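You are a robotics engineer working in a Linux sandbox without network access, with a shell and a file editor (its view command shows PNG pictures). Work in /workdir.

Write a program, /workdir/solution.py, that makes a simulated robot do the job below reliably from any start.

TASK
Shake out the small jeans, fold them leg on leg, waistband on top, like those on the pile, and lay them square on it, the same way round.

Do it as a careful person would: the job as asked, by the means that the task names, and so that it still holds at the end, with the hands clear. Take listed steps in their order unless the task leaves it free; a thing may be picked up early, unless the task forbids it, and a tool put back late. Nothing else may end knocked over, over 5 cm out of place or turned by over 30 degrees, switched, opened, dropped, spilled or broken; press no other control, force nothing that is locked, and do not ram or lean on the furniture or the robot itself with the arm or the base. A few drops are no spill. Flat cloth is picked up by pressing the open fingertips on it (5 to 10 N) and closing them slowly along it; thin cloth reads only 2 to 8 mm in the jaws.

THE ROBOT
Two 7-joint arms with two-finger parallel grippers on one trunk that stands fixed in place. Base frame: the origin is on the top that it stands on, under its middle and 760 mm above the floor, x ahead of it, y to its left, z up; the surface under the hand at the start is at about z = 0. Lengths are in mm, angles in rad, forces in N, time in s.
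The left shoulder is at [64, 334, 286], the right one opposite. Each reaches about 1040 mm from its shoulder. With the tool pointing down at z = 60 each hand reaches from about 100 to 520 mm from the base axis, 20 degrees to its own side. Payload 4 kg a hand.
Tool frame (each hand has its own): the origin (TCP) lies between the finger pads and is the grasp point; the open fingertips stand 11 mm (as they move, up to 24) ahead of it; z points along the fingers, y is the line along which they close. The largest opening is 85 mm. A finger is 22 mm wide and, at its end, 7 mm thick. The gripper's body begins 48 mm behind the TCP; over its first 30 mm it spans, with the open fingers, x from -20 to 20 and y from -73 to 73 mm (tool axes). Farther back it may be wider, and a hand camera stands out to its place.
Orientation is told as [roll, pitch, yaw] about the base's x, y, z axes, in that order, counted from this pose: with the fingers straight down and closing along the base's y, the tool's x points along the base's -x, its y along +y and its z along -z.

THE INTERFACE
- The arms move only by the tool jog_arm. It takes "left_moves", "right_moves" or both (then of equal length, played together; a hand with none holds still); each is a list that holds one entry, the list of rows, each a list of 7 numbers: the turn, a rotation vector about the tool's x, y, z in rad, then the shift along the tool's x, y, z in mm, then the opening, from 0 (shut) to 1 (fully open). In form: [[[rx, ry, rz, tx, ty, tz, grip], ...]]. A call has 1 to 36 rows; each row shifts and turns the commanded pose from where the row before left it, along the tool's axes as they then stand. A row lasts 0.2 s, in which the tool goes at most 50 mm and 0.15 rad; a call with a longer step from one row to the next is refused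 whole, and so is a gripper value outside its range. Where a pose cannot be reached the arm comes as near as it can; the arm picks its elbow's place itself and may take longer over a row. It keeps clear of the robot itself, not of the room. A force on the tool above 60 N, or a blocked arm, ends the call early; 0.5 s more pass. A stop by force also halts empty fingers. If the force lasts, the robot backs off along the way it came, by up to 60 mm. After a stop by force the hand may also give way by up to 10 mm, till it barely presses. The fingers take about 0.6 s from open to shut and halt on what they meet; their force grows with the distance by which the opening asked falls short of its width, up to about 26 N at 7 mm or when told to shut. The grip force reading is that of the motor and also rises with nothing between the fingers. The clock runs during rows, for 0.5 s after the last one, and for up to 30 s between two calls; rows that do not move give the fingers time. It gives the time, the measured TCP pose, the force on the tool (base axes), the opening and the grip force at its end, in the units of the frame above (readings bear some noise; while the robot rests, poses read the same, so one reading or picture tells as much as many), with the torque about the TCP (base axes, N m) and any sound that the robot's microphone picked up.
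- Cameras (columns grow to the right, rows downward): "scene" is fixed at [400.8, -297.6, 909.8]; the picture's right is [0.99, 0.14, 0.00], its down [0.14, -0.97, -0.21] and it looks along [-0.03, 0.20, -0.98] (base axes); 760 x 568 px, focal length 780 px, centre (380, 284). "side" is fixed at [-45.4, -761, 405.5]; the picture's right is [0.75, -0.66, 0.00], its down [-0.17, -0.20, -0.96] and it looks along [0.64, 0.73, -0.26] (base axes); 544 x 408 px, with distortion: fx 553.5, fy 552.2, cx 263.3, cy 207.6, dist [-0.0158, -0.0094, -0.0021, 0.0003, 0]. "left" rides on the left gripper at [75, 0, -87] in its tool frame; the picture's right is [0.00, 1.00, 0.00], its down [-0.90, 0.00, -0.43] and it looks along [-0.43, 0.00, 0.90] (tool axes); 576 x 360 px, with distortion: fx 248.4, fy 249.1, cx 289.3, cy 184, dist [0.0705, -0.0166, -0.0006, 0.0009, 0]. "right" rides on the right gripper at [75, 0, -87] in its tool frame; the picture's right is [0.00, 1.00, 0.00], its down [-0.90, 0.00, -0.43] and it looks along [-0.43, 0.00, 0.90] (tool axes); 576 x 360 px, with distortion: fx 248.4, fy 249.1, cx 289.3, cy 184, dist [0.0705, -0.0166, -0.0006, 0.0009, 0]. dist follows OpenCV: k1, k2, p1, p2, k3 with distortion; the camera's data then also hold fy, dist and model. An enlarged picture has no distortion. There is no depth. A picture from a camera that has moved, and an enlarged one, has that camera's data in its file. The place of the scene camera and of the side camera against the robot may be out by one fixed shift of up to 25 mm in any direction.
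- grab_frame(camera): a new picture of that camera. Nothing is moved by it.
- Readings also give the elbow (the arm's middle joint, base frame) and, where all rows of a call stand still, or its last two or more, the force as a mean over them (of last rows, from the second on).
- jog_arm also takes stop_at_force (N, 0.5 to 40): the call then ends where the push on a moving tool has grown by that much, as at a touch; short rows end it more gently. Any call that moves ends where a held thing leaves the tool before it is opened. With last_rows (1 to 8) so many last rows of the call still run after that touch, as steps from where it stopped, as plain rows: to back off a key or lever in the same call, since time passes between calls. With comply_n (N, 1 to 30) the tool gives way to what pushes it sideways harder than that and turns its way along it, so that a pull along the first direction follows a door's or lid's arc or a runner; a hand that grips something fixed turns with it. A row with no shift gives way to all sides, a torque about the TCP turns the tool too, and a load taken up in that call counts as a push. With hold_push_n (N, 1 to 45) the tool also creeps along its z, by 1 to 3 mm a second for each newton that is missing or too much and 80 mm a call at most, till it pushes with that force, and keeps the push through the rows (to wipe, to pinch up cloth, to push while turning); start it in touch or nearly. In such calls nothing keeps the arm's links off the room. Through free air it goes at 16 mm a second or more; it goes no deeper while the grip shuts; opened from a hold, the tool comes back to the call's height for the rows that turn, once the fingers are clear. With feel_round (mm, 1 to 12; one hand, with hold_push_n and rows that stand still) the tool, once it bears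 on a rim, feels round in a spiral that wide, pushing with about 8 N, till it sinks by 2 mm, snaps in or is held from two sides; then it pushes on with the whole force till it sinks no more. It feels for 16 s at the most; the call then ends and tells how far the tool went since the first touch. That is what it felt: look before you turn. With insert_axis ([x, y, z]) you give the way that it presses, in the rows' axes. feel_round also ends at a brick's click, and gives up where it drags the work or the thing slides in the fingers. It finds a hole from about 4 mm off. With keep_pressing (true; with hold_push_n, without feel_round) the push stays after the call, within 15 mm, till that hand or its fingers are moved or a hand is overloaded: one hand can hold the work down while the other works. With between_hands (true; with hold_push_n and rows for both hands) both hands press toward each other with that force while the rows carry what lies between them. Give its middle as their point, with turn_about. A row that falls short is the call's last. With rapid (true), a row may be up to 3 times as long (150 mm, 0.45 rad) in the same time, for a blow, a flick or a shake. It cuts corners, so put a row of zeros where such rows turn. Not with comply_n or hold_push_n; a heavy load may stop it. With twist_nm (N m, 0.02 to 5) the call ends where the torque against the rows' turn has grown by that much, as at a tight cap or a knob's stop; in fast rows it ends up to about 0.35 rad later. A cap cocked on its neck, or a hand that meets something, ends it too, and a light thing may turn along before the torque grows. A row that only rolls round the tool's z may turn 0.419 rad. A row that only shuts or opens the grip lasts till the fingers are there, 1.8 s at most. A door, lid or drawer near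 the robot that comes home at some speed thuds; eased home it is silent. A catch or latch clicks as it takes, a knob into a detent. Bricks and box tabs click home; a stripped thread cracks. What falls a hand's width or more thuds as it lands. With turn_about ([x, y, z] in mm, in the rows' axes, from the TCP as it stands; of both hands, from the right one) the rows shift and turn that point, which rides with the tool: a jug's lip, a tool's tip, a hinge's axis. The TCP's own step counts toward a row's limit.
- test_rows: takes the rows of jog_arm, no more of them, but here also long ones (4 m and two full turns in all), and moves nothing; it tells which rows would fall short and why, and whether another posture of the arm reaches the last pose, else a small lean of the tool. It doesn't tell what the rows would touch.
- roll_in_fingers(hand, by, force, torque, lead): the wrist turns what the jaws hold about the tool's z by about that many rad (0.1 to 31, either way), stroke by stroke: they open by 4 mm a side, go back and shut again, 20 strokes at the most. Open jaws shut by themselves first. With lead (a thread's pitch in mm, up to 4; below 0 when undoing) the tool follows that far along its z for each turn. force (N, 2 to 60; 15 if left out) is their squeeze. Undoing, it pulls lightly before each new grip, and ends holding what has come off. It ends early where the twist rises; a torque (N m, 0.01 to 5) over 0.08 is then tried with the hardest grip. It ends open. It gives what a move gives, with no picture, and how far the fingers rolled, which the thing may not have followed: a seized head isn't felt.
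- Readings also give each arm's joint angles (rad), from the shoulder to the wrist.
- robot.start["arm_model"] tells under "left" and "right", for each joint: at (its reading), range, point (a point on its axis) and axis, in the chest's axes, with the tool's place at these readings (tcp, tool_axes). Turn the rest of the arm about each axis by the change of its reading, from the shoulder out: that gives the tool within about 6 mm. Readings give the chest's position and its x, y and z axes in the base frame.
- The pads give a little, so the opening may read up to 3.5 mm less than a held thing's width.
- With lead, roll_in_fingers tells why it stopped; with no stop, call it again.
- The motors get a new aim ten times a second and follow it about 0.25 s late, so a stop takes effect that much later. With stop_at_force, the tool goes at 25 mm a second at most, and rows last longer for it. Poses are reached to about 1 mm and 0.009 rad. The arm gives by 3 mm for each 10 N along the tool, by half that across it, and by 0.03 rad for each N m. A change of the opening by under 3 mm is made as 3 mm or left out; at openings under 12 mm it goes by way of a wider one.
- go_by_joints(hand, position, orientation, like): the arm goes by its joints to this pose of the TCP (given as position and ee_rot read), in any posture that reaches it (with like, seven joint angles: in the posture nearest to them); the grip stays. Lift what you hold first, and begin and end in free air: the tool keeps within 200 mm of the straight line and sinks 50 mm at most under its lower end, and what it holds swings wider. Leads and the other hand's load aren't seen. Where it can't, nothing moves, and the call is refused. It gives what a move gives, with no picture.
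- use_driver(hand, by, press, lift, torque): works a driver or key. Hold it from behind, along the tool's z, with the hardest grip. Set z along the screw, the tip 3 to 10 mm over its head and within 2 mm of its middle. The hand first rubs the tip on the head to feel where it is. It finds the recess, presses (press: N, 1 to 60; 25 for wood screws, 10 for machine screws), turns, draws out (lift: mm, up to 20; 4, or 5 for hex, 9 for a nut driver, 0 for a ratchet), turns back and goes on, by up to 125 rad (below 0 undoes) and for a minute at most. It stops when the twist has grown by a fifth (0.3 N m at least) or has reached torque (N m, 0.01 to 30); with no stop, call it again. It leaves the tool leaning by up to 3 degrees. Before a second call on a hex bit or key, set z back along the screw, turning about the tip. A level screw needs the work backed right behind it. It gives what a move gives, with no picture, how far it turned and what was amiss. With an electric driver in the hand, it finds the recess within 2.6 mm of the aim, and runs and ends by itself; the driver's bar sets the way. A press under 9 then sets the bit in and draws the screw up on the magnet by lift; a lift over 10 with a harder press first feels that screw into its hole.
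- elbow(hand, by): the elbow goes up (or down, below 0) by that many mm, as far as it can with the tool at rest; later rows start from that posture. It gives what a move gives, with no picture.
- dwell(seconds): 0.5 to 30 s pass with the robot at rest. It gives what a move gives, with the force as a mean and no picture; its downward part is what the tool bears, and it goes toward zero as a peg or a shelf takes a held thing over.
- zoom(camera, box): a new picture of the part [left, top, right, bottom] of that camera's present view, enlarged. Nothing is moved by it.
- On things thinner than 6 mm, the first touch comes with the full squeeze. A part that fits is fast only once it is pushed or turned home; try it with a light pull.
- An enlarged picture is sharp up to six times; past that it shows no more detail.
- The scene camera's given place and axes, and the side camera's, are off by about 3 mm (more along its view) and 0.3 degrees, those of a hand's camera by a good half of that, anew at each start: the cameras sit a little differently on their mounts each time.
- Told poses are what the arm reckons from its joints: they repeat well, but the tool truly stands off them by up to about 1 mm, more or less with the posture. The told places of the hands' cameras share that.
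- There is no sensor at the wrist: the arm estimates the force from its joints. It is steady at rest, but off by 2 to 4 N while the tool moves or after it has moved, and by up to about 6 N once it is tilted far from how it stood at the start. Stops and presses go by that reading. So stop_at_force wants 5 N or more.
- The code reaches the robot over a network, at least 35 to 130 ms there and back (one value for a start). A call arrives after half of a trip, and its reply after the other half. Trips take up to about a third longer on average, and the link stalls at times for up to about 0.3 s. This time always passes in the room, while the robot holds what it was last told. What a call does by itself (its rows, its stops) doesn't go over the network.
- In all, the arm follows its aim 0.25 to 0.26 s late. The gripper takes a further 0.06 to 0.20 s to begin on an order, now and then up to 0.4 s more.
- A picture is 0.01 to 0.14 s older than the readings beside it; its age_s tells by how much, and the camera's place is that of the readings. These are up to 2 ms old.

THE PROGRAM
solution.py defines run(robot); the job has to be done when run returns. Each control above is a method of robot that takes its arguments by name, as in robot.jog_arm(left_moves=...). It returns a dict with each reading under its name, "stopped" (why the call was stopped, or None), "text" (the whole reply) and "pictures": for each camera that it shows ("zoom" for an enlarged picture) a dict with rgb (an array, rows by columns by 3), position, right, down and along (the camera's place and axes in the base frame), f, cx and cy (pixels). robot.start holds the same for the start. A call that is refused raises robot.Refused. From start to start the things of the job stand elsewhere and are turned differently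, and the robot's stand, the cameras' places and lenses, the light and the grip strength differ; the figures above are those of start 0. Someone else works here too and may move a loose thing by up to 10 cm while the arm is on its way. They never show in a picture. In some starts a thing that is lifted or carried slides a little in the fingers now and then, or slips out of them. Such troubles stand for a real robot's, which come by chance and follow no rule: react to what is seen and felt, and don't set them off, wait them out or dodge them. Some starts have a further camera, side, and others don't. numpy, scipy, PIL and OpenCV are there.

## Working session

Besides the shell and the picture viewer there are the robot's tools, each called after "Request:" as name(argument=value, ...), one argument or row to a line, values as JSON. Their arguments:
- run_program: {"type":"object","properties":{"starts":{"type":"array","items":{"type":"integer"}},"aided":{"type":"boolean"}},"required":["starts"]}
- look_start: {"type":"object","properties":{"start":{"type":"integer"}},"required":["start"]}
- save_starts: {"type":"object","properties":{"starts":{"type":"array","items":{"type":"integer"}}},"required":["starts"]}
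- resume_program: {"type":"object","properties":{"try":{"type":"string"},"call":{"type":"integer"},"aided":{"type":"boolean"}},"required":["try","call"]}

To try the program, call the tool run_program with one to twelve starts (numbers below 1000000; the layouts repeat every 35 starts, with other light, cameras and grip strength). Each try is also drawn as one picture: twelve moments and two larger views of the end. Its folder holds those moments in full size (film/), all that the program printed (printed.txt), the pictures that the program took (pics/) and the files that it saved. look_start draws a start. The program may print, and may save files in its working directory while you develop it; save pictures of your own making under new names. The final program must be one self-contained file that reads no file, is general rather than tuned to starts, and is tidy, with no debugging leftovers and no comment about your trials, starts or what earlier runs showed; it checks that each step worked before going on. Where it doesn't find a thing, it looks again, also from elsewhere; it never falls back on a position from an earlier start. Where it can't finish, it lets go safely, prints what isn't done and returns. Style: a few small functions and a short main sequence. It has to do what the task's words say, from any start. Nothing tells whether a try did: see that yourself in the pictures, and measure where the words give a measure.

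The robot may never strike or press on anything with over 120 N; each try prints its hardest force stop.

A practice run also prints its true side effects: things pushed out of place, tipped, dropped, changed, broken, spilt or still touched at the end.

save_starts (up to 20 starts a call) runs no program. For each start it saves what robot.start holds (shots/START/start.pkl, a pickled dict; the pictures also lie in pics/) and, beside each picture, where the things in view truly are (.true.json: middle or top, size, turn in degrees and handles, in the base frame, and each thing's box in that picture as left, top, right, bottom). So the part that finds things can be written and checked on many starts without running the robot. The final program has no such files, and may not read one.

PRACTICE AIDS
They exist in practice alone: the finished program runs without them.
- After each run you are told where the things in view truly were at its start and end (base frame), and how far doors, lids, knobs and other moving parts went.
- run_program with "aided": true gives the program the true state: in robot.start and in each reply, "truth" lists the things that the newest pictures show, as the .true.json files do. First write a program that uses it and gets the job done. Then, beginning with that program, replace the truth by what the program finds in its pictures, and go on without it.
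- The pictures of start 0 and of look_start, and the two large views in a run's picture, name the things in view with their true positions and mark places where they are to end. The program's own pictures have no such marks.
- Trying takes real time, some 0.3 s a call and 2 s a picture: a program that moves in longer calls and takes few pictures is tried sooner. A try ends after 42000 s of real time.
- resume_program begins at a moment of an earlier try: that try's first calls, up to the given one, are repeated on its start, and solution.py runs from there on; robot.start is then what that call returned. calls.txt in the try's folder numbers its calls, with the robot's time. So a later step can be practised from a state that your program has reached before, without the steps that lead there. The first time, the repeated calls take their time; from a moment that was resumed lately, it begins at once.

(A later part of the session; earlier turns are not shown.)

View /workdir/viz/a.png

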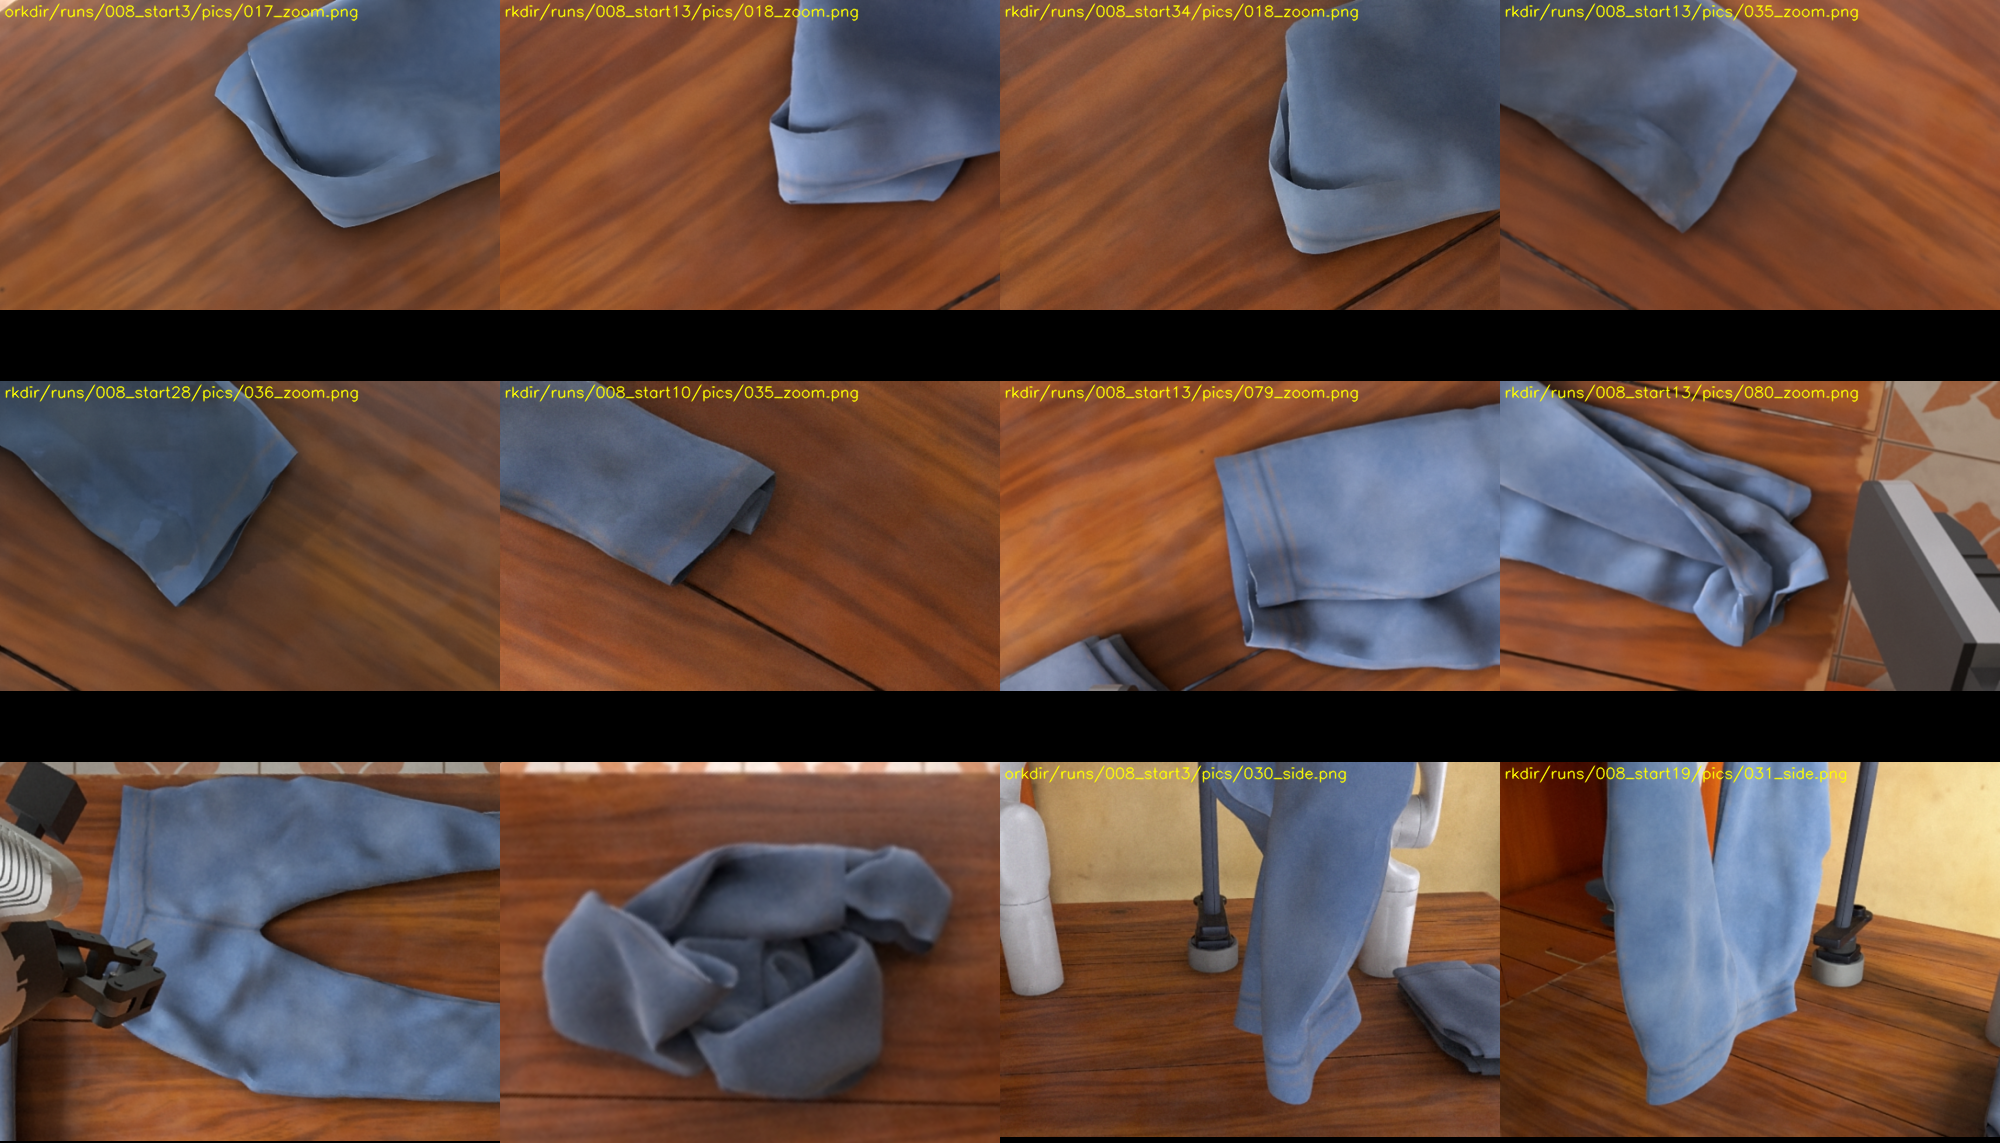

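```bash
cd /workdir; ls; ls runs | head -80; cat tools/core.py
```

```text
pics
runs
shots
solution.py
start0
tools
var
viz
003_start0
004_start3
005_start3
006_start10
006_start15
006_start16
006_start19
006_start22
006_start24
007_start10
007_start13
007_start15
007_start16
007_start19
007_start24
007_start27
007_start28
007_start3
007_start31
007_start33
007_start34
008_start10
008_start13
008_start15
008_start16
008_start19
008_start24
008_start27
008_start28
008_start3
008_start31
008_start33
008_start34
from collections import namedtuple

import cv2
import numpy as np
from scipy.optimize import minimize
from scipy.spatial.transform import Rotation

HANDS = ('left', 'right')
SIDE = {'left': 1, 'right': -1}
SHOULDER = {h: np.array([60., 330 * SIDE[h], 286]) for h in HANDS}
UPPER_ARM, FOREARM, TOOL = 421., 314., 309.
POSTS = np.array([[0, 0, 45, 2000], [60, 330, 52, 330], [60, -330, 52, 330]])  # x, y, radius, height
RADII = np.array([25, 45, 48, 30, 50, 48, 45, 45, 50, 50])  # balls along an arm, from the fingers on
DOWN = np.diag([-1., 1, -1])
UP = np.array([0, 0, 1.])
FULL = 85.

# A pose of a hand. yaw: heading of its camera side; lean: level vector toward which the fingers
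# are tipped, by its length in rad; gap: opening in mm. None stands for "as before".
Pose = namedtuple('Pose', 'at yaw lean gap', defaults=(None,) * 4)


class Trouble(Exception):
    """A step did not work."""


# ---------------------------------------------------------------- geometry

def unit(angle):
    return np.stack([np.cos(angle), np.sin(angle)], -1)


def heading(v):
    return np.arctan2(v[..., 1], v[..., 0])


def wrap(angle):
    return (angle + np.pi) % (2 * np.pi) - np.pi


def norm(v):
    return np.linalg.norm(v, axis=-1, keepdims=True) + 1e-9


def dot(a, b):
    return (a * b).sum(-1, keepdims=True)


def left_of(v):
    return np.stack([-v[..., 1], v[..., 0]], -1)


def raised(xy, z=0.):
    xy = np.asarray(xy, float)
    return np.concatenate([xy, np.broadcast_to(z, xy[..., :1].shape)], -1)


def tool_axes(yaw, lean):
    """The tool's x and z axes."""
    tilt = norm(lean)
    way, ahead = raised(lean / tilt), raised(unit(yaw))
    x = ahead + dot(ahead, way) * ((np.cos(tilt) - 1) * way + np.sin(tilt) * UP)
    return x, np.sin(tilt) * way - np.cos(tilt) * UP


def rotation(yaw, lean):
    x, z = tool_axes(yaw, lean)
    return Rotation.from_matrix(np.stack([x, np.cross(z, x), z], -1))


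def outward(hand, at):
    return heading(np.asarray(at)[..., :2] - SHOULDER[hand][:2])


def unwound(hand, at, yaw):
    """The same yaw, counted so that the last joint stays within its range."""
    return outward(hand, at) + wrap(yaw - outward(hand, at))


# ---------------------------------------------------------------- arm model

def posture(hand, at, yaw, lean):
    """Balls that stand for the arm, and the summed squares of how far (mm) it is past its limits."""
    x, z = tool_axes(yaw, lean)
    wrist = at - TOOL * z
    far = norm(wrist - SHOULDER[hand])
    way = (wrist - SHOULDER[hand]) / far
    side = np.cross(UP, way)
    off_axis = norm(side) * far
    side = side / norm(side)
    along = np.clip((far ** 2 + UPPER_ARM ** 2 - FOREARM ** 2) / (2 * far), -UPPER_ARM, UPPER_ARM)
    elbow = SHOULDER[hand] + along * way + np.sqrt(UPPER_ARM ** 2 - along ** 2) * np.cross(way, side)
    fore = (wrist - elbow) / norm(wrist - elbow)
    hinge = np.cross(fore, z)
    bend = np.arctan2(norm(hinge), dot(fore, z))
    roll = np.arctan2(norm(np.cross(side, hinge)), dot(side, hinge))
    spin = np.arctan2(norm(np.cross(np.cross(x, z), hinge)), dot(np.cross(x, z), hinge))
    at = at + 0 * z
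    balls = np.stack([at - 10 * z, at - 75 * z, at - 150 * z, at - 87 * z + 75 * x, at - 210 * z + 20 * x, wrist,
                      wrist - 105 * fore, wrist - 210 * fore, elbow, (elbow + SHOULDER[hand]) / 2], -2)
    offset = balls[..., :7, None, :2] - POSTS[:, :2]
    above = np.maximum(balls[..., :7, None, 2] - POSTS[:, 3], 0)
    into_posts = RADII[:7, None] + POSTS[:, 2] + 10 - np.hypot(norm(offset)[..., 0], above)
    excess = np.concatenate([
        far - 700, 275 - far, 110 - off_axis, -wrist[..., :1], 300 * (bend - 1.85), 300 * (.4 - bend),
        300 * (roll - 2.1), 300 * (spin - 2.5), RADII[1:] + 15 - balls[..., 1:, 2], into_posts.max(-1)], -1)
    return balls, (np.maximum(excess, 0) ** 2).sum(-1)


def crowding(one, other):
    """The same measure for two arms that come too near each other."""
    gaps = norm(one[..., :, None, :] - other[..., None, :, :])[..., 0] - RADII[:, None] - RADII
    return (np.maximum(25 - gaps, 0) ** 2).sum((-1, -2))


def settle_leans(at, yaw, wish, first, last):
    """Leans along both hands' paths: smooth, near those wished, reachable and clear of each other."""
    probes = np.concatenate([np.zeros((1, 4)), 1e-5 * np.eye(4)]).reshape(5, 2, 1, 2)
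    weight = np.full(wish.shape, 60.)
    weight[:, -1] = np.where(last, 2e4, 60)[:, None]

    def strain(lean):
        arms = [posture(h, at[i], yaw[i], lean[..., i, :, :]) for i, h in enumerate(HANDS)]
        return arms[0][1] + arms[1][1] + crowding(arms[0][0], arms[1][0])

    def cost(flat):
        lean = flat.reshape(wish.shape)
        bad = strain(lean + probes)
        steps = np.diff(lean, axis=1, prepend=first[:, None])
        slope = (bad[1:] - bad[0]).reshape(2, 2, -1).transpose(0, 2, 1) / 1e-5
        slope += 2 * weight * (lean - wish) - 2 * 1500 * np.diff(steps, axis=1, append=0)
        return bad[0].sum() + (weight * (lean - wish) ** 2).sum() + 1500 * (steps ** 2).sum(), slope.ravel()

    fade = np.linspace(1, 0, wish.shape[1] + 1)[1:, None]
    best = None
    for guess in (wish + (first - wish[:, 0])[:, None] * fade, wish + .6 * unit(yaw), wish - .6 * left_of(unit(yaw))):
        fit = minimize(cost, guess.ravel(), jac=True, method='L-BFGS-B', options={'maxiter': 70, 'ftol': 1e-5})
        if best is None or fit.fun < best.fun:
            best = fit
        lean = best.x.reshape(wish.shape).copy()
        lean[last, -1] = wish[last, -1]
        worst = np.sqrt(strain(lean).max())
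        if worst < 12:
            break
    return lean, worst


def pinch_pose(hand, xy, across, wish=0., sides=(1, -1)):
    """Easiest yaw and lean with both fingertips on the table at xy, closing along across; and its cost."""
    tilt = np.radians(np.arange(-48., 61))[:, None]
    options = []
    for side in sides:
        ahead = side * left_of(across)
        yaw = unwound(hand, xy, heading(ahead))
        cost = posture(hand, raised(xy, 25), yaw + 0 * tilt[:, 0], tilt * ahead)[1]
        cost = cost + 60 * (side * tilt[:, 0] - wish) ** 2 + 3 * (yaw - outward(hand, xy)) ** 2
        options.append((cost.min(), yaw, tilt[cost.argmin()] * ahead))
    return min(options, key=lambda option: option[0])


# ---------------------------------------------------------------- motion

class Arms:
    """Moves both hands along straight lines and keeps the latest readings."""

    def __init__(self, robot):
        self.robot, self.now = robot, robot.start
        self.gap = {h: FULL for h in HANDS}

    def turn(self, hand):
        return Rotation.from_matrix(Rotation.from_euler('xyz', self.now[hand + '_ee_rot']).as_matrix() @ DOWN)

    def pose(self, hand):
        at = np.array(self.now[hand + '_position'])
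        x, _, z = self.turn(hand).as_matrix().T
        lean = z[:2] / norm(z[:2]) * np.arccos(np.clip(-z[2], -1, 1))
        yaw = heading(Rotation.from_rotvec(raised(left_of(lean))).apply(x))
        q = self.now[hand + '_joint angles']
        rough = outward(hand, at) - SIDE[hand] * (q[6] + q[4] * np.cos(q[5]))
        return Pose(at, rough + wrap(yaw - rough), lean, self.gap[hand])

    def holds(self, hand):
        return self.gap[hand] < 15 and self.now[hand + '_grip_width'] > 1

    def note(self, tag):
        pass

    def play(self, paths, tag='', **options):
        """Runs paths (hand: list of poses, one a row)."""
        moves = {}
        for hand, path in paths.items():
            at, turn, moves[hand] = self.pose(hand).at, self.turn(hand), []
            for pose in path:
                then = rotation(pose.yaw, pose.lean)
                moves[hand].append([*(turn.inv() * then).as_rotvec().tolist(),
                                    *turn.inv().apply(pose.at - at).tolist(), float(pose.gap / FULL)])
                at, turn = pose.at, then
        for start in range(0, len(path), 36):
            rows = {h + '_moves': [moves[h][start:start + 36]] for h in paths}
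            self.now = self.robot.jog_arm(**rows, **options)
            self.gap.update({h: moves[h][:start + 36][-1][6] * FULL for h in paths})
            self.note(tag)
            if self.now['stopped'] or any('out of reach' in key for key in self.now):
                raise Trouble(self.now['stopped'] or 'a pose is out of reach')

    def plan(self, exact=False, **keys):
        """Close-set poses of both hands through their key poses."""
        first = [self.pose(h) for h in HANDS]
        lines = [[np.r_[p.at, p.yaw, p.lean, p.gap]] for p in first]
        for n in range(max(map(len, keys.values()))):
            for hand, line in zip(HANDS, lines):
                key = (keys.get(hand, [])[n:] or [Pose()])[0]
                before = np.split(line[-1], [3, 4, 6])
                line.append(np.concatenate([old if new is None else np.ravel(new) for old, new in zip(before, key)]))
        lines = np.array(lines)
        steps = np.diff(lines, axis=1)
        size = np.maximum(norm(steps[..., :3])[..., 0] / 60, norm(steps[..., 3:6])[..., 0] / .25).max(0)
        counts = np.ceil(size + 1e-6).astype(int)
        fine = np.concatenate([lines[:, n, None] + steps[:, n, None] * np.arange(1, c + 1)[:, None] / c
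                               for n, c in enumerate(counts)], 1)
        held = np.array([exact or h not in keys for h in HANDS])
        fine[..., 4:6], strain = settle_leans(fine[..., :3], fine[..., 3], fine[..., 4:6], lines[:, 0, 4:6], held)
        return np.concatenate([lines[:, :1], fine], 1), strain

    def move(self, speed=240, exact=False, tag='move', **keys):
        """Moves the hands through their key poses at up to speed mm/s."""
        fine, self.strain = self.plan(exact, **keys)
        if self.strain > 45:
            raise Trouble('no clear way for the arms (%s %d)' % (tag, self.strain))
        steps = np.diff(fine, axis=1)
        turns = [(r[:-1].inv() * r[1:]).magnitude() for r in (rotation(f[:, 3], f[:, 4:6]) for f in fine)]
        rows = np.maximum(norm(steps[..., :3])[..., 0] / (speed / 5), np.array(turns) / max(.14, speed / 1750)).max(0)
        clock = np.r_[0, np.cumsum(np.maximum(rows, np.abs(steps[..., 6]).max(0) / 25) + 1e-6)]
        ticks = np.linspace(0, clock[-1], int(np.ceil(clock[-1])) + 1)[1:]
        paths = {}
        for hand, line in zip(HANDS, fine):
            if hand in keys or np.abs(line - line[0]).max() > .06:
                table = np.stack([np.interp(ticks, clock, column) for column in line.T], 1)
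                paths[hand] = [Pose(r[:3], r[3], r[4:6], r[6]) for r in table]
        self.play(paths, tag, rapid=speed > 245)

    def swing(self, hand, pose):
        """Goes to a pose by the joints, into the posture that the arm model expects."""
        way = outward(hand, pose.at)
        euler = Rotation.from_matrix(rotation(pose.yaw, pose.lean).as_matrix() @ DOWN).as_euler('xyz')
        like = SIDE[hand] * np.array([-way, 0, 0, 0, 0, 0, way - pose.yaw]) + [0, 0, 0, 1.8, 0, 1, 0]
        self.now = self.robot.go_by_joints(hand=hand, position=pose.at.tolist(), orientation=euler.tolist(),
                                           like=like.tolist())
        self.note('swing')


# ---------------------------------------------------------------- vision

CELL, CORNER, SHAPE = 2., np.array([-100., -1100.]), (600, 1000)  # the map of the table
FINGERS = np.array([(0, 300), (140, 262), (170, 212), (207, 212), (203, 342), (373, 342), (369, 212),
                    (407, 212), (436, 262), (576, 300), (576, 360), (0, 360)])


def on_level(picture, pixels, z):
    """Where the rays through pixels meet the height z."""
    lens = np.array([[picture['f'], 0, picture['cx']], [0, picture.get('fy', picture['f']), picture['cy']], [0, 0, 1]])
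    flat = cv2.undistortPoints(np.reshape(pixels, (-1, 1, 2)).astype(float), lens,
                               np.array(picture.get('dist', np.zeros(5)), float))[:, 0]
    rays = flat @ np.array([picture['right'], picture['down']]) + picture['along']
    eye = np.array(picture['position'])
    return eye[:2] + rays[:, :2] * (eye[2] - z) / np.maximum(-rays[:, 2:], .05)


def blueness(picture):
    rgb = cv2.GaussianBlur(picture['rgb'].astype(np.float32), (0, 0), .8)
    return cv2.fillPoly((rgb[..., 2] - rgb[..., 0]) / (rgb.sum(-1) + 15), [FINGERS], -1)


def denim(picture):
    """Mask of the denim in a hand camera's picture."""
    blue = blueness(picture)
    smooth = cv2.blur(blue, (3, 3))
    core = (smooth > max(np.percentile(smooth, 99) - .085, .015)).astype(np.uint8)
    core = cv2.morphologyEx(core, cv2.MORPH_OPEN, np.ones((5, 5), np.uint8))
    core = cv2.morphologyEx(core, cv2.MORPH_CLOSE, np.ones((5, 5), np.uint8))
    return core | (cv2.dilate(core, np.ones((5, 5), np.uint8)) & (blue > -.08))


def paint(picture, mask, z, chart=None):
    """Adds a picture's mask, taken as lying at height z, to a map."""
    chart = np.zeros(SHAPE, np.uint8) if chart is None else chart
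    big = cv2.resize(mask, None, fx=2, fy=2, interpolation=cv2.INTER_NEAREST)
    for outline in cv2.findContours(big, cv2.RETR_EXTERNAL, cv2.CHAIN_APPROX_NONE)[0]:
        cells = (on_level(picture, outline / 2 - .25, z) - CORNER) / CELL
        cv2.fillPoly(chart, [np.round(cells[:, ::-1]).astype(np.int32)], 1)
    return chart


def patches(chart, least=3000):
    """The connected patches of a map, each as an array of points, the largest first."""
    count, labels, stats, _ = cv2.connectedComponentsWithStats(chart, connectivity=4)
    found = [np.argwhere(labels == n) * CELL + CORNER for n in range(1, count) if stats[n, 4] * CELL ** 2 > least]
    return sorted(found, key=len, reverse=True)


def leg_end(points, way):
    """Middle of the end of a band of cloth that runs along way, its direction there and its width."""
    for _ in range(3):
        s = points @ way - (points @ way).max()
        near = points[(s > -75) & (s < -35)].mean(0)
        behind = points[(s > -165) & (s < -125) & (norm(points - near)[:, 0] < 170)]
        if len(behind):
            way = (near - behind.mean(0)) / norm(near - behind.mean(0))
    s, t = (points - near) @ way, (points - near) @ left_of(way)
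    end = s[np.abs(t) < 15].max()
    band = t[(np.abs(s - end + 30) < 8) & (np.abs(t) < 130)]
    return near + end * way + (band.max() + band.min()) / 2 * left_of(way), way, np.ptp(band)
```

```bash
cd /workdir; cat tools/dev.py; cat tools/steps.py; cat solution.py
```

```text
"""development helpers"""
import sys,os,time; sys.path.insert(0,'/workdir/tools')
from core import *
import core
LOG=None
def log(*a):
    s=' '.join(str(np.round(x,1).tolist() if isinstance(x,(np.ndarray,float)) else x) for x in a).replace(', ',',')
    if LOG=='print': print(s)
    else: open('log.txt','a').write(s+'\n')
def variant(name):
    for i in range(1000):
        try: os.mkdir(f'/workdir/var/{name}_{i}'); return i
        except FileExistsError: pass
class Dev(Arms):
    def __init__(s,robot):
        super().__init__(robot); s.n=0; s.t0=time.time(); s.T={}; s.keep(robot.start); s.strain=0
    def keep(s,r):
        for t in r.get('truth') or []:
            if 'blue' in t['name']: s.T['jeans']=t
            elif 'folded' in t['name']: s.T['pile%d'%(t['centre'][2]>25)]=t
    def note(s,tag):
        r=s.now; s.n+=1
        log(f"#{s.n} [{r['time_s']:.1f}/{time.time()-s.t0:.0f}] {tag} s{s.strain:.0f}",*[f"{h[0]}:{np.round(r[h+'_position']).astype(int).tolist()} w{r[h+'_grip_width']} F{np.round(r[h+'_wrist_force']).astype(int).tolist()} L{np.round(np.degrees(s.pose(h).lean)).astype(int).tolist()} q{np.round(r[h+'_joint angles'],1).tolist()}" for h in HANDS],(r['stopped'] or '')[:90],*[f'!!{k}:{v}' for k,v in r.items() if 'reach' in k or 'sound' in k or 'hear' in k])
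    def pic(s,*cams,tag=''):
        out=[]
        for c in cams:
            if c not in s.robot.start['pictures']: continue
            r=s.robot.grab_frame(camera=c); s.n+=1; out.append(r['pictures'][c]); s.keep(r); log(f'#{s.n} pic {c} {tag}')
        t=s.T.get('jeans')
        if t: log('    T',str({k:v for k,v in t.items() if k not in('name','corners','box')}).replace('.0,',',').replace('.0]',']'))
        return out
from dev import *
NIL=(0,0)
Grip=namedtuple('Grip','width inset push gap onesided')
def tip_reach(gap):
    return 11+57*(np.sqrt(1-(gap/114-.1045)**2)-.7675)
def look_pose(hand,xy,z=400):
    way=outward(hand,xy); return Pose(raised(np.array(xy)-110*unit(way),z),way,.44*unit(way),FULL)
def pinch(a,spots,g,z=4):
    """spots: hand -> (edge point, inward normal, lean wish, sides)"""
    P={}
    for h,(e,n,wish,sides) in spots.items():
        xy=e+g.inset*n; _,yaw,lean=pinch_pose(h,xy,n,wish,sides); t=norm(lean)[0]
        d=tool_axes(yaw,lean)[1]
        P[h]=Pose(raised(xy+11*np.sin(t)**2*lean/t*0,z+2+11*np.sin(t))-tip_reach(g.width)*d,yaw,lean,g.width)
    a.move(480,True,'over',**{h:[p._replace(at=p.at+110*UP)] for h,p in P.items()})
    a.move(240,True,'down',**{h:[p] for h,p in P.items()})
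    a.play({h:[a.pose(h)]*4 for h in P},'press',hold_push_n=g.push)
    n=int(np.ceil((g.width-g.gap)/7)); paths={}
    for h in P:
        p=a.pose(h); way=raised(spots[h][1]); paths[h]=[]
        for k,gap in enumerate(np.linspace(g.width,g.gap,n+1)[1:].tolist()+[g.gap]*2):
            s=(g.width-max(gap,6))/2*g.onesided
            paths[h].append(p._replace(at=p.at+way*(s+.2*(k%2))+UP*(tip_reach(gap)-tip_reach(g.width)),gap=gap))
    a.play(paths,'close',hold_push_n=g.push)
def anchor(g): return g.inset+g.width/2
def release(a,ways,gap=45):
    a.play({h:[a.pose(h)._replace(gap=gap)] for h in ways},'open')
    a.move(240,False,'off',**{h:[Pose(a.pose(h).at+raised(w,100))] for h,w in ways.items()})
def shake(a,hands,stroke,n=2):
    a.play({h:[a.pose(h)._replace(at=a.pose(h).at+k*np.array(stroke)) for k in [1,1,0,0]*n] for h in hands},'shake',rapid=True)
def trail(a,h,x,y):
    s=SIDE[h]; p=a.pose(h); top=np.array([x,y,1060.]); o='left' if h=='right' else 'right'
    yaw=p.yaw if abs(wrap(p.yaw))<1e-3 else 0.
    a.move(400,False,'lift',**{h:[Pose(p.at+200*UP*(p.at[2]<300)),Pose(top,outward(h,top),1.9*unit(outward(h,top)))],o:[Pose(),look_pose(o,(420,-s*330))]})
    a.play({h:[a.pose(h)]*3},'wait')
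    a.move(200,False,'tail',**{h:[Pose(top+[0,s*110,-55]),Pose(top+[0,s*360,-270],0.,(1.1,0))],o:[Pose(),look_pose(o,(x+50,y-s*20))]})
def spread(a,xc,y0,half,shakes=2):
    X={'left':xc+half,'right':xc-half}
    a.move(350,False,'lift2',**{h:[Pose(a.pose(h).at+(150*UP if a.pose(h).at[2]<200 else 0)),Pose((X[h],y0-250,800),0.,NIL)] for h in HANDS})
    shake(a,HANDS,(0,0,-100),shakes)
    a.pic('side','scene',tag='hang')
    a.move(240,False,'start',**{h:[Pose((X[h],y0,735),0.,NIL)] for h in HANDS})
    a.play({h:[a.pose(h)]*3 for h in HANDS},'wait')
    a.move(220,False,'lay',**{h:[Pose((X[h],y0-110,640),0.,NIL),Pose((X[h],y0-665,70)),Pose((X[h],y0-715,38))] for h in HANDS})
    release(a,{h:np.array([0,-30.]) for h in HANDS})
def fold(a,ends,g,over=0):
    """ends: hand -> (from edge point, to edge point)"""
    N={h:(t-f)/norm(t-f) for h,(f,t) in ends.items()}
    pinch(a,{h:(ends[h][0],N[h],0,(1,-1)) for h in ends},g)
    K={}
    for h,(f,t) in ends.items():
        s=f+anchor(g)*N[h]; e=t-(anchor(g)-over)*N[h]; r=norm(e-s)[0]/2; z=24+.85*r
        K[h]=[Pose(raised(s+.7*r*N[h],z-10)),Pose(raised(e-.7*r*N[h],z)),Pose(raised(e,42),None,NIL)]
    a.move(160,False,'fold',**K); a.pic('left','right','scene',tag='folded held')
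    release(a,{h:25*N[h] for h in ends})
def deposit(a,waist,hem,u,C,e1,g,length):
    """u: from hem to waist"""
    e2=left_of(e1); W=lambda x,y,z:raised(C+x*e1+y*e2,z)
    s=left_of(u)
    pinch(a,{'left':(waist,-u,0,(1,)),'right':(hem,u,-.35,(-1,))},g,z=8)
    turn=wrap(heading(e1)-heading(u)); yaw={h:a.pose(h).yaw+turn for h in HANDS}
    mid=(waist+hem)/2; A=anchor(g); sw=402-A; sh=length-402-A; c=60
    cat=lambda s:(c*np.arcsinh(s/c),np.hypot(s,c)-c)
    (xw,zw),(xh,zh)=cat(sw),cat(sh)
    lean=np.array([0,0.]); lr=.35*e2
    a.move(240,False,'raise',left=[Pose(raised(mid+240*u,200)),Pose(raised(mid+xw*u,zw+150))],right=[Pose(raised(mid-240*u,170)),Pose(raised(mid-xh*u,zh+150))])
    a.move(240,False,'carry',left=[Pose(W(xw,-1,zw+125),yaw['left'],NIL)],right=[Pose(W(-xh,20,zh+125),yaw['right'],lr)])
    a.play({h:[a.pose(h)]*3 for h in HANDS},'wait'); a.pic('left','right','scene','side',tag='over pile')
    a.move(120,False,'lower',left=[Pose(W(xw,-1,zw+78)),Pose(W(175,-1,78+sw-132-15))],right=[Pose(W(-xh,20,zh+78)),Pose(W(-125,20,78+sh-132-8))])
    a.move(140,False,'hem in',right=[Pose(W(-132+length-540-A,34,105))])
    a.pic('scene','side',tag='hem in')
    release(a,{'right':-20*e2})
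    a.move(400,False,'away',right=[Pose(W(20,-250,260)),look_pose('right',C-200*e2+100*e1)])
    a.pic('right',tag='hem released')
    a.move(140,False,'waist over',left=[Pose(W(110,-8,78+sw-132-20)),Pose(W(-132+A,-27,118))])
    a.pic('right','scene','side',tag='waist held')
    release(a,{'left':-10*e1})
import sys; sys.path.insert(0,'/workdir/tools')
from steps import *
import traceback
V=lambda *x:np.array(x,float)
G=[Grip(50,35,7,0,0),Grip(36,26,7,0,1),Grip(60,10,7,0,1),Grip(50,35,7,8,0),Grip(44,5,7,0,1),Grip(44,10,7,5,1)]
def cloth(pics,C,z=4):
    ch=None
    for p in pics: ch=paint(p,denim(p),z,ch)
    i,j=((C-CORNER)/CELL).astype(int); ch[max(i-85,0):i+85,j-62:j+90]=0
    return patches(ch)[0]
def zoom(a,cam,pic,P,r=90):
    from lib import project
    u=project(pic,raised(P,5)[None])[0]; k=r*pic['f']/np.linalg.norm(raised(P)-pic['position'])
    b=[int(max(u[0]-k*1.3,0)),int(max(u[1]-k,0)),int(min(u[0]+k*1.3,575)),int(min(u[1]+k,359))]
    if b[2]-b[0]>20 and b[3]-b[1]>20: a.robot.zoom(camera=cam,box=b); a.n+=1
def take_tail(a,h,C,g):
    s=SIDE[h]
    for k in range(2):
        pic=a.pic(h,tag='tail'); e,way,w=leg_end(cloth(pic,C),V(0,s)); log('tail',e,way,w); zoom(a,h,pic[0],e)
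        back=a.pose(h)
        pinch(a,{h:(e,-way,0,(s,))},g)
        a.move(240,False,'test',**{h:[Pose(a.pose(h).at+50*UP)]}); a.pic(h,'scene',tag='pinched')
        if a.holds(h): return
        g=G[0]; a.move(400,True,'back',**{h:[back]})
    raise Trouble('no tail')
def job(a):
    v=variant('e8')%12; g=G[v%6]; log('variant',v,g)
    t=a.T['jeans']; C=V(*a.T['pile1']['centre'][:2]); px,py=C
    a.swing('left',look_pose('left',C+[120,-30])); a.swing('right',look_pose('right',t['centre'][:2]))
    a.pic('left','right',tag='heap')
    c=V(*t['centre'][:2]); p=V(*t['own_corners'][0][:2]); u=(c-p)/norm(c-p)
    pinch(a,{'right':(p+[12,0],u,0,(-1,))},Grip(60,15,7,7*(v//2%2),0),z=8)
    trail(a,'right',400,60)
    take_tail(a,'left',C,g)
    if v>=6:
        a.move(400,False,'both',left=[Pose((450,20,750),0.,NIL)])
        a.play({'right':[a.pose('right')._replace(gap=60)]},'let go'); trail(a,'left',400,-60)
        take_tail(a,'right',C,g)
    xc=min(px+135,420); y0=py-105
    spread(a,xc,y0,135)
    def look(tag):
        a.move(480,True,'look',left=[look_pose('left',(xc+40,y0-200))],right=[look_pose('right',(xc+40,y0-560))])
        return a.pic('left','right','scene',tag=tag)[:2]
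    pics=look('flat'); t=a.T['jeans']
    K=np.array(t['own_corners'])[:,:2]; H=K[:2][np.argsort(K[:2,0])]; W=K[2:][np.argsort(K[2:,0])]
    for q in H: zoom(a,'right',pics[1],q+(H.mean(0)-q)*.3)
    if t['lies_open']<.8 or norm(W[1]-W[0])<240: return
    u=W.mean(0)-H.mean(0); u/=norm(u)
    fold(a,{'left':(W[1]-22*u,W[0]-22*u),'right':(H[1]+25*u,H[0]+25*u)},g)
    pics=look('strip'); P=cloth(pics,C)
    zoom(a,'left',pics[0],W[0]+[60,-30],120); zoom(a,'right',pics[1],H[0]+[60,30],120)
    waist,_,ww=leg_end(P,u); hem,_,hw=leg_end(P,-u); L=(waist-hem)@u; log('strip',waist,ww,hem,hw,L)
    deposit(a,waist,hem,u,C,V(1,0),g,L)
    a.move(480,True,'look',left=[look_pose('left',C+[100,0],330)]); pic=a.pic('left','right','scene','side',tag='end'); zoom(a,'left',pic[0],C,190)
def run(robot):
    a=Dev(robot)
    try: job(a)
    except Exception: log(traceback.format_exc()[-600:])
```

```bash
cd /workdir; cat tools/tagged.py tools/lib.py tools/sheet.py tools/mock.py tools/dry1.py
```

```text
import sys,re,glob; sys.path.insert(0,'/workdir/tools')
from lib import *; from sheet import sheet
def tagged(run,cam,tag,k=0):
    L=[l for l in open(run+'/log.txt') if re.match(rf'#\d+ pic {cam} {tag}$',l.strip())]
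    if len(L)<=k or not L: return None
    n=int(L[k].split()[0][1:]); c=glob.glob(f'{run}/pics/{n:03d}_{cam}.png')+glob.glob(f'{run}/pics/{n+2:03d}_{cam}.png')
    allc=[l for l in open(run+'/log.txt') if re.match(rf'#\d+ pic {cam} ',l)]
    fs=[f for f in sorted(glob.glob(f'{run}/pics/*_{cam}.png')) if not f.endswith(f'000_{cam}.png')]
    return fs[allc.index(L[k])]
def runs(n): return sorted(glob.glob(f'/workdir/runs/{n:03d}_start*'),key=lambda r:int(r.split('start')[-1]))
def name(r): return r.split('start')[-1]+' '+open(r+'/log.txt').readline().strip()[8:11]
def both(r,tag,box,res=1.6,z=5,k=0):
    a,b=tagged(r,'left',tag,k),tagged(r,'right',tag,k)
    if not a: return None
    A,B=load(a),load(b); oa,ob=ortho(A,*box,res,z),ortho(B,*box,res,z)
    m=int((box[3]-(A['position'][1]+B['position'][1])/2)/res); oa[:,m:]=ob[:,m:]
    return oa[...,::-1].copy()
import numpy as np, cv2, json, pickle
from scipy.spatial.transform import Rotation as Rot
R0=np.diag([-1.,1,-1])
def project(c,P):
    P=np.asarray(P,float); d=P-np.asarray(c['position'])
    x,y,z=d@np.asarray(c['right']),d@np.asarray(c['down']),d@np.asarray(c['along'])
    ok=z>1; z=np.where(ok,z,1); x,y=x/z,y/z
    if c.get('dist') is not None:
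        k1,k2,p1,p2,k3=c['dist']; r=x*x+y*y; ok&=r<2.6
        s=1+k1*r+k2*r*r+k3*r**3
        x,y=x*s+2*p1*x*y+p2*(r+2*x*x),y*s+p1*(r+2*y*y)+2*p2*x*y
    u=np.stack([c['f']*x+c['cx'],c.get('fy',c['f'])*y+c['cy']],-1)
    u[~ok]=-1e4
    return u
def ray(c,uv):
    uv=np.asarray(uv,float).reshape(-1,1,2)
    K=np.array([[c['f'],0,c['cx']],[0,c.get('fy',c['f']),c['cy']],[0,0,1]])
    n=cv2.undistortPoints(uv,K,np.asarray(c.get('dist',np.zeros(5)),float))[:,0]
    return n[:,:1]*np.asarray(c['right'])+n[:,1:]*np.asarray(c['down'])+np.asarray(c['along'])
def onplane(c,uv,z=0):
    d=ray(c,uv); p=np.asarray(c['position']); return p+d*((z-p[2])/d[:,2:])
def ortho(c,x0=-100,x1=900,y0=-900,y1=900,res=2,z=0):
    # picture: up = +x, left = +y
    xs=np.arange(x1,x0,-res); ys=np.arange(y1,y0,-res)
    X,Y=np.meshgrid(xs,ys,indexing='ij'); u=project(c,np.stack([X,Y,np.full(X.shape,z)],-1)).astype(np.float32)
    return cv2.remap(c['rgb'],u[...,0],u[...,1],cv2.INTER_LINEAR)
def load(path):
    c=json.load(open(path[:-4]+'.json')); c['rgb']=cv2.imread(path)[...,::-1].copy(); return c
def start(s): return pickle.load(open(f'/workdir/shots/{s}/start.pkl','rb'))
import cv2,numpy as np,sys,os
def sheet(files,out,cols=4,w=480,labels=None):
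    ims=[]
    for i,f in enumerate(files):
        im=cv2.imread(f) if isinstance(f,str) else f
        if im is None: im=np.zeros((300,400,3),np.uint8)
        h=int(im.shape[0]*w/im.shape[1]); im=cv2.resize(im,(w,h),interpolation=cv2.INTER_AREA)
        lab=labels[i] if labels else (f if isinstance(f,str) else '')
        cv2.putText(im,str(lab)[-40:],(4,16),0,0.5,(0,255,255),1,cv2.LINE_AA)
        ims.append(im)
    H=max(i.shape[0] for i in ims)
    ims=[cv2.copyMakeBorder(i,0,H-i.shape[0],0,0,0) for i in ims]
    while len(ims)%cols: ims.append(np.zeros_like(ims[0]))
    cv2.imwrite(out,np.vstack([np.hstack(ims[i:i+cols]) for i in range(0,len(ims),cols)]))
if __name__=='__main__':
    sheet(sys.argv[4:],sys.argv[1],int(sys.argv[2]),int(sys.argv[3]))
import sys,copy,numpy as np,json
sys.path.insert(0,'/workdir/tools')
from lib import *; from kin import Arm
class Mock:
    class Refused(Exception): pass
    def __init__(s,n):
        s.start=start(n); s.r=dict(s.start); s.arm={h:Arm(s.start,h) for h in('left','right')}
        s.q={h:np.array(s.start[h+'_joint angles']) for h in s.arm}; s.t=0; s.trace=[]; s.bad=[]; s.gapmin=1e9
        th={}
        for c in s.start['pictures']:
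            for t in json.load(open(f'/workdir/shots/{n}/pics/000_{c}.true.json'))['things']: th[tuple(t['centre'])]=t
        s.start['truth']=list(th.values())
    def jog_arm(s,left_moves=None,right_moves=None,rapid=False,**kw):
        r=dict(s.r); k=3 if rapid else 1
        for h,m in(('left',left_moves),('right',right_moves)):
            if not m: continue
            assert len(m[0])<=36
            p=np.array(r[h+'_position']); R=Rot.from_euler('xyz',r[h+'_ee_rot']).as_matrix()@R0; n=len(m[0])
            for i,row in enumerate(m[0]):
                assert np.linalg.norm(row[3:6])<=50*k+1e-6 and np.linalg.norm(row[:3])<=.15*k+1e-6 and 0<=row[6]<=1,row
                p=p+R@row[3:6]; R=R@Rot.from_rotvec(row[:3]).as_matrix()
                q=s.q[h].copy(); q[2]*=.8
                s.q[h],e=s.arm[h].ik(p,R,q)
                if e>.01: s.bad.append((round(s.t,1),h,i,round(float(e*300)),np.round(s.q[h],1).tolist()))
            r[h+'_position']=p.round(1).tolist(); r[h+'_ee_rot']=Rot.from_matrix(R@R0).as_euler('xyz').tolist()
            r[h+'_joint angles']=s.q[h].tolist(); r[h+'_grip_width']=round(max(4,row[6]*85),1)
        s.t+=.2*n+.55; r['time_s']=s.t; s.r=r; return r
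    def go_by_joints(s,hand,position,orientation,like):
        r=dict(s.r); s.q[hand],e=s.arm[hand].ik(np.array(position),Rot.from_euler('xyz',orientation).as_matrix()@R0,like); assert e<.01
        r[hand+'_position']=position; r[hand+'_ee_rot']=orientation; r[hand+'_joint angles']=s.q[hand].tolist(); s.t+=3; r['time_s']=s.t; s.r=r; return r
    def grab_frame(s,camera):
        return {'pictures':{camera:s.start['pictures'][camera]},'truth':[]}
    def dwell(s,seconds): s.t+=seconds; return s.r
import sys; sys.path.insert(0,'/workdir/tools')
import dev; dev.LOG='print'
from steps import *; from mock import Mock
import time
m=Mock(int(sys.argv[1])); a=Dev(m); a.pic=lambda *k,**kw:None
C=np.array(a.T['pile1']['centre'][:2]); px,py=C; t=a.T['jeans']; g=Grip(44,10,7,0,1); V=lambda *x:np.array(x,float)
t0=time.time()
a.swing('left',look_pose('left',C+[120,-30])); a.swing('right',look_pose('right',t['centre'][:2]))
pinch(a,{'right':(V(*t['own_corners'][0][:2]),V(0,1),0,(1,-1))},g)
trail(a,'right',400,60)
pinch(a,{'left':(V(500,40),V(0,-1),0,(1,))},g)
if len(sys.argv)>2:
    a.play({'right':[a.pose('right')._replace(gap=60)]}); trail(a,'left',400,-60)
    pinch(a,{'right':(V(300,-40),V(0,1),0,(-1,))},g)
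xc=min(px+135,420); y0=py-120
spread(a,xc,y0,135)
a.move(480,True,'look',left=[look_pose('left',(xc+30,y0-200))],right=[look_pose('right',(xc+30,y0-560))])
fold(a,{'left':(V(xc+145,y0-80),V(xc-145,y0-80)),'right':(V(xc+199,y0-725),V(xc-199,y0-725))},g)
a.move(480,True,'look',left=[look_pose('left',(xc+30,y0-200))],right=[look_pose('right',(xc+30,y0-560))])
deposit(a,V(xc-72,y0-55),V(xc-134,y0-750),V(0,1),C,V(1,0),g,695)
print(m.bad[:10],time.time()-t0)
```

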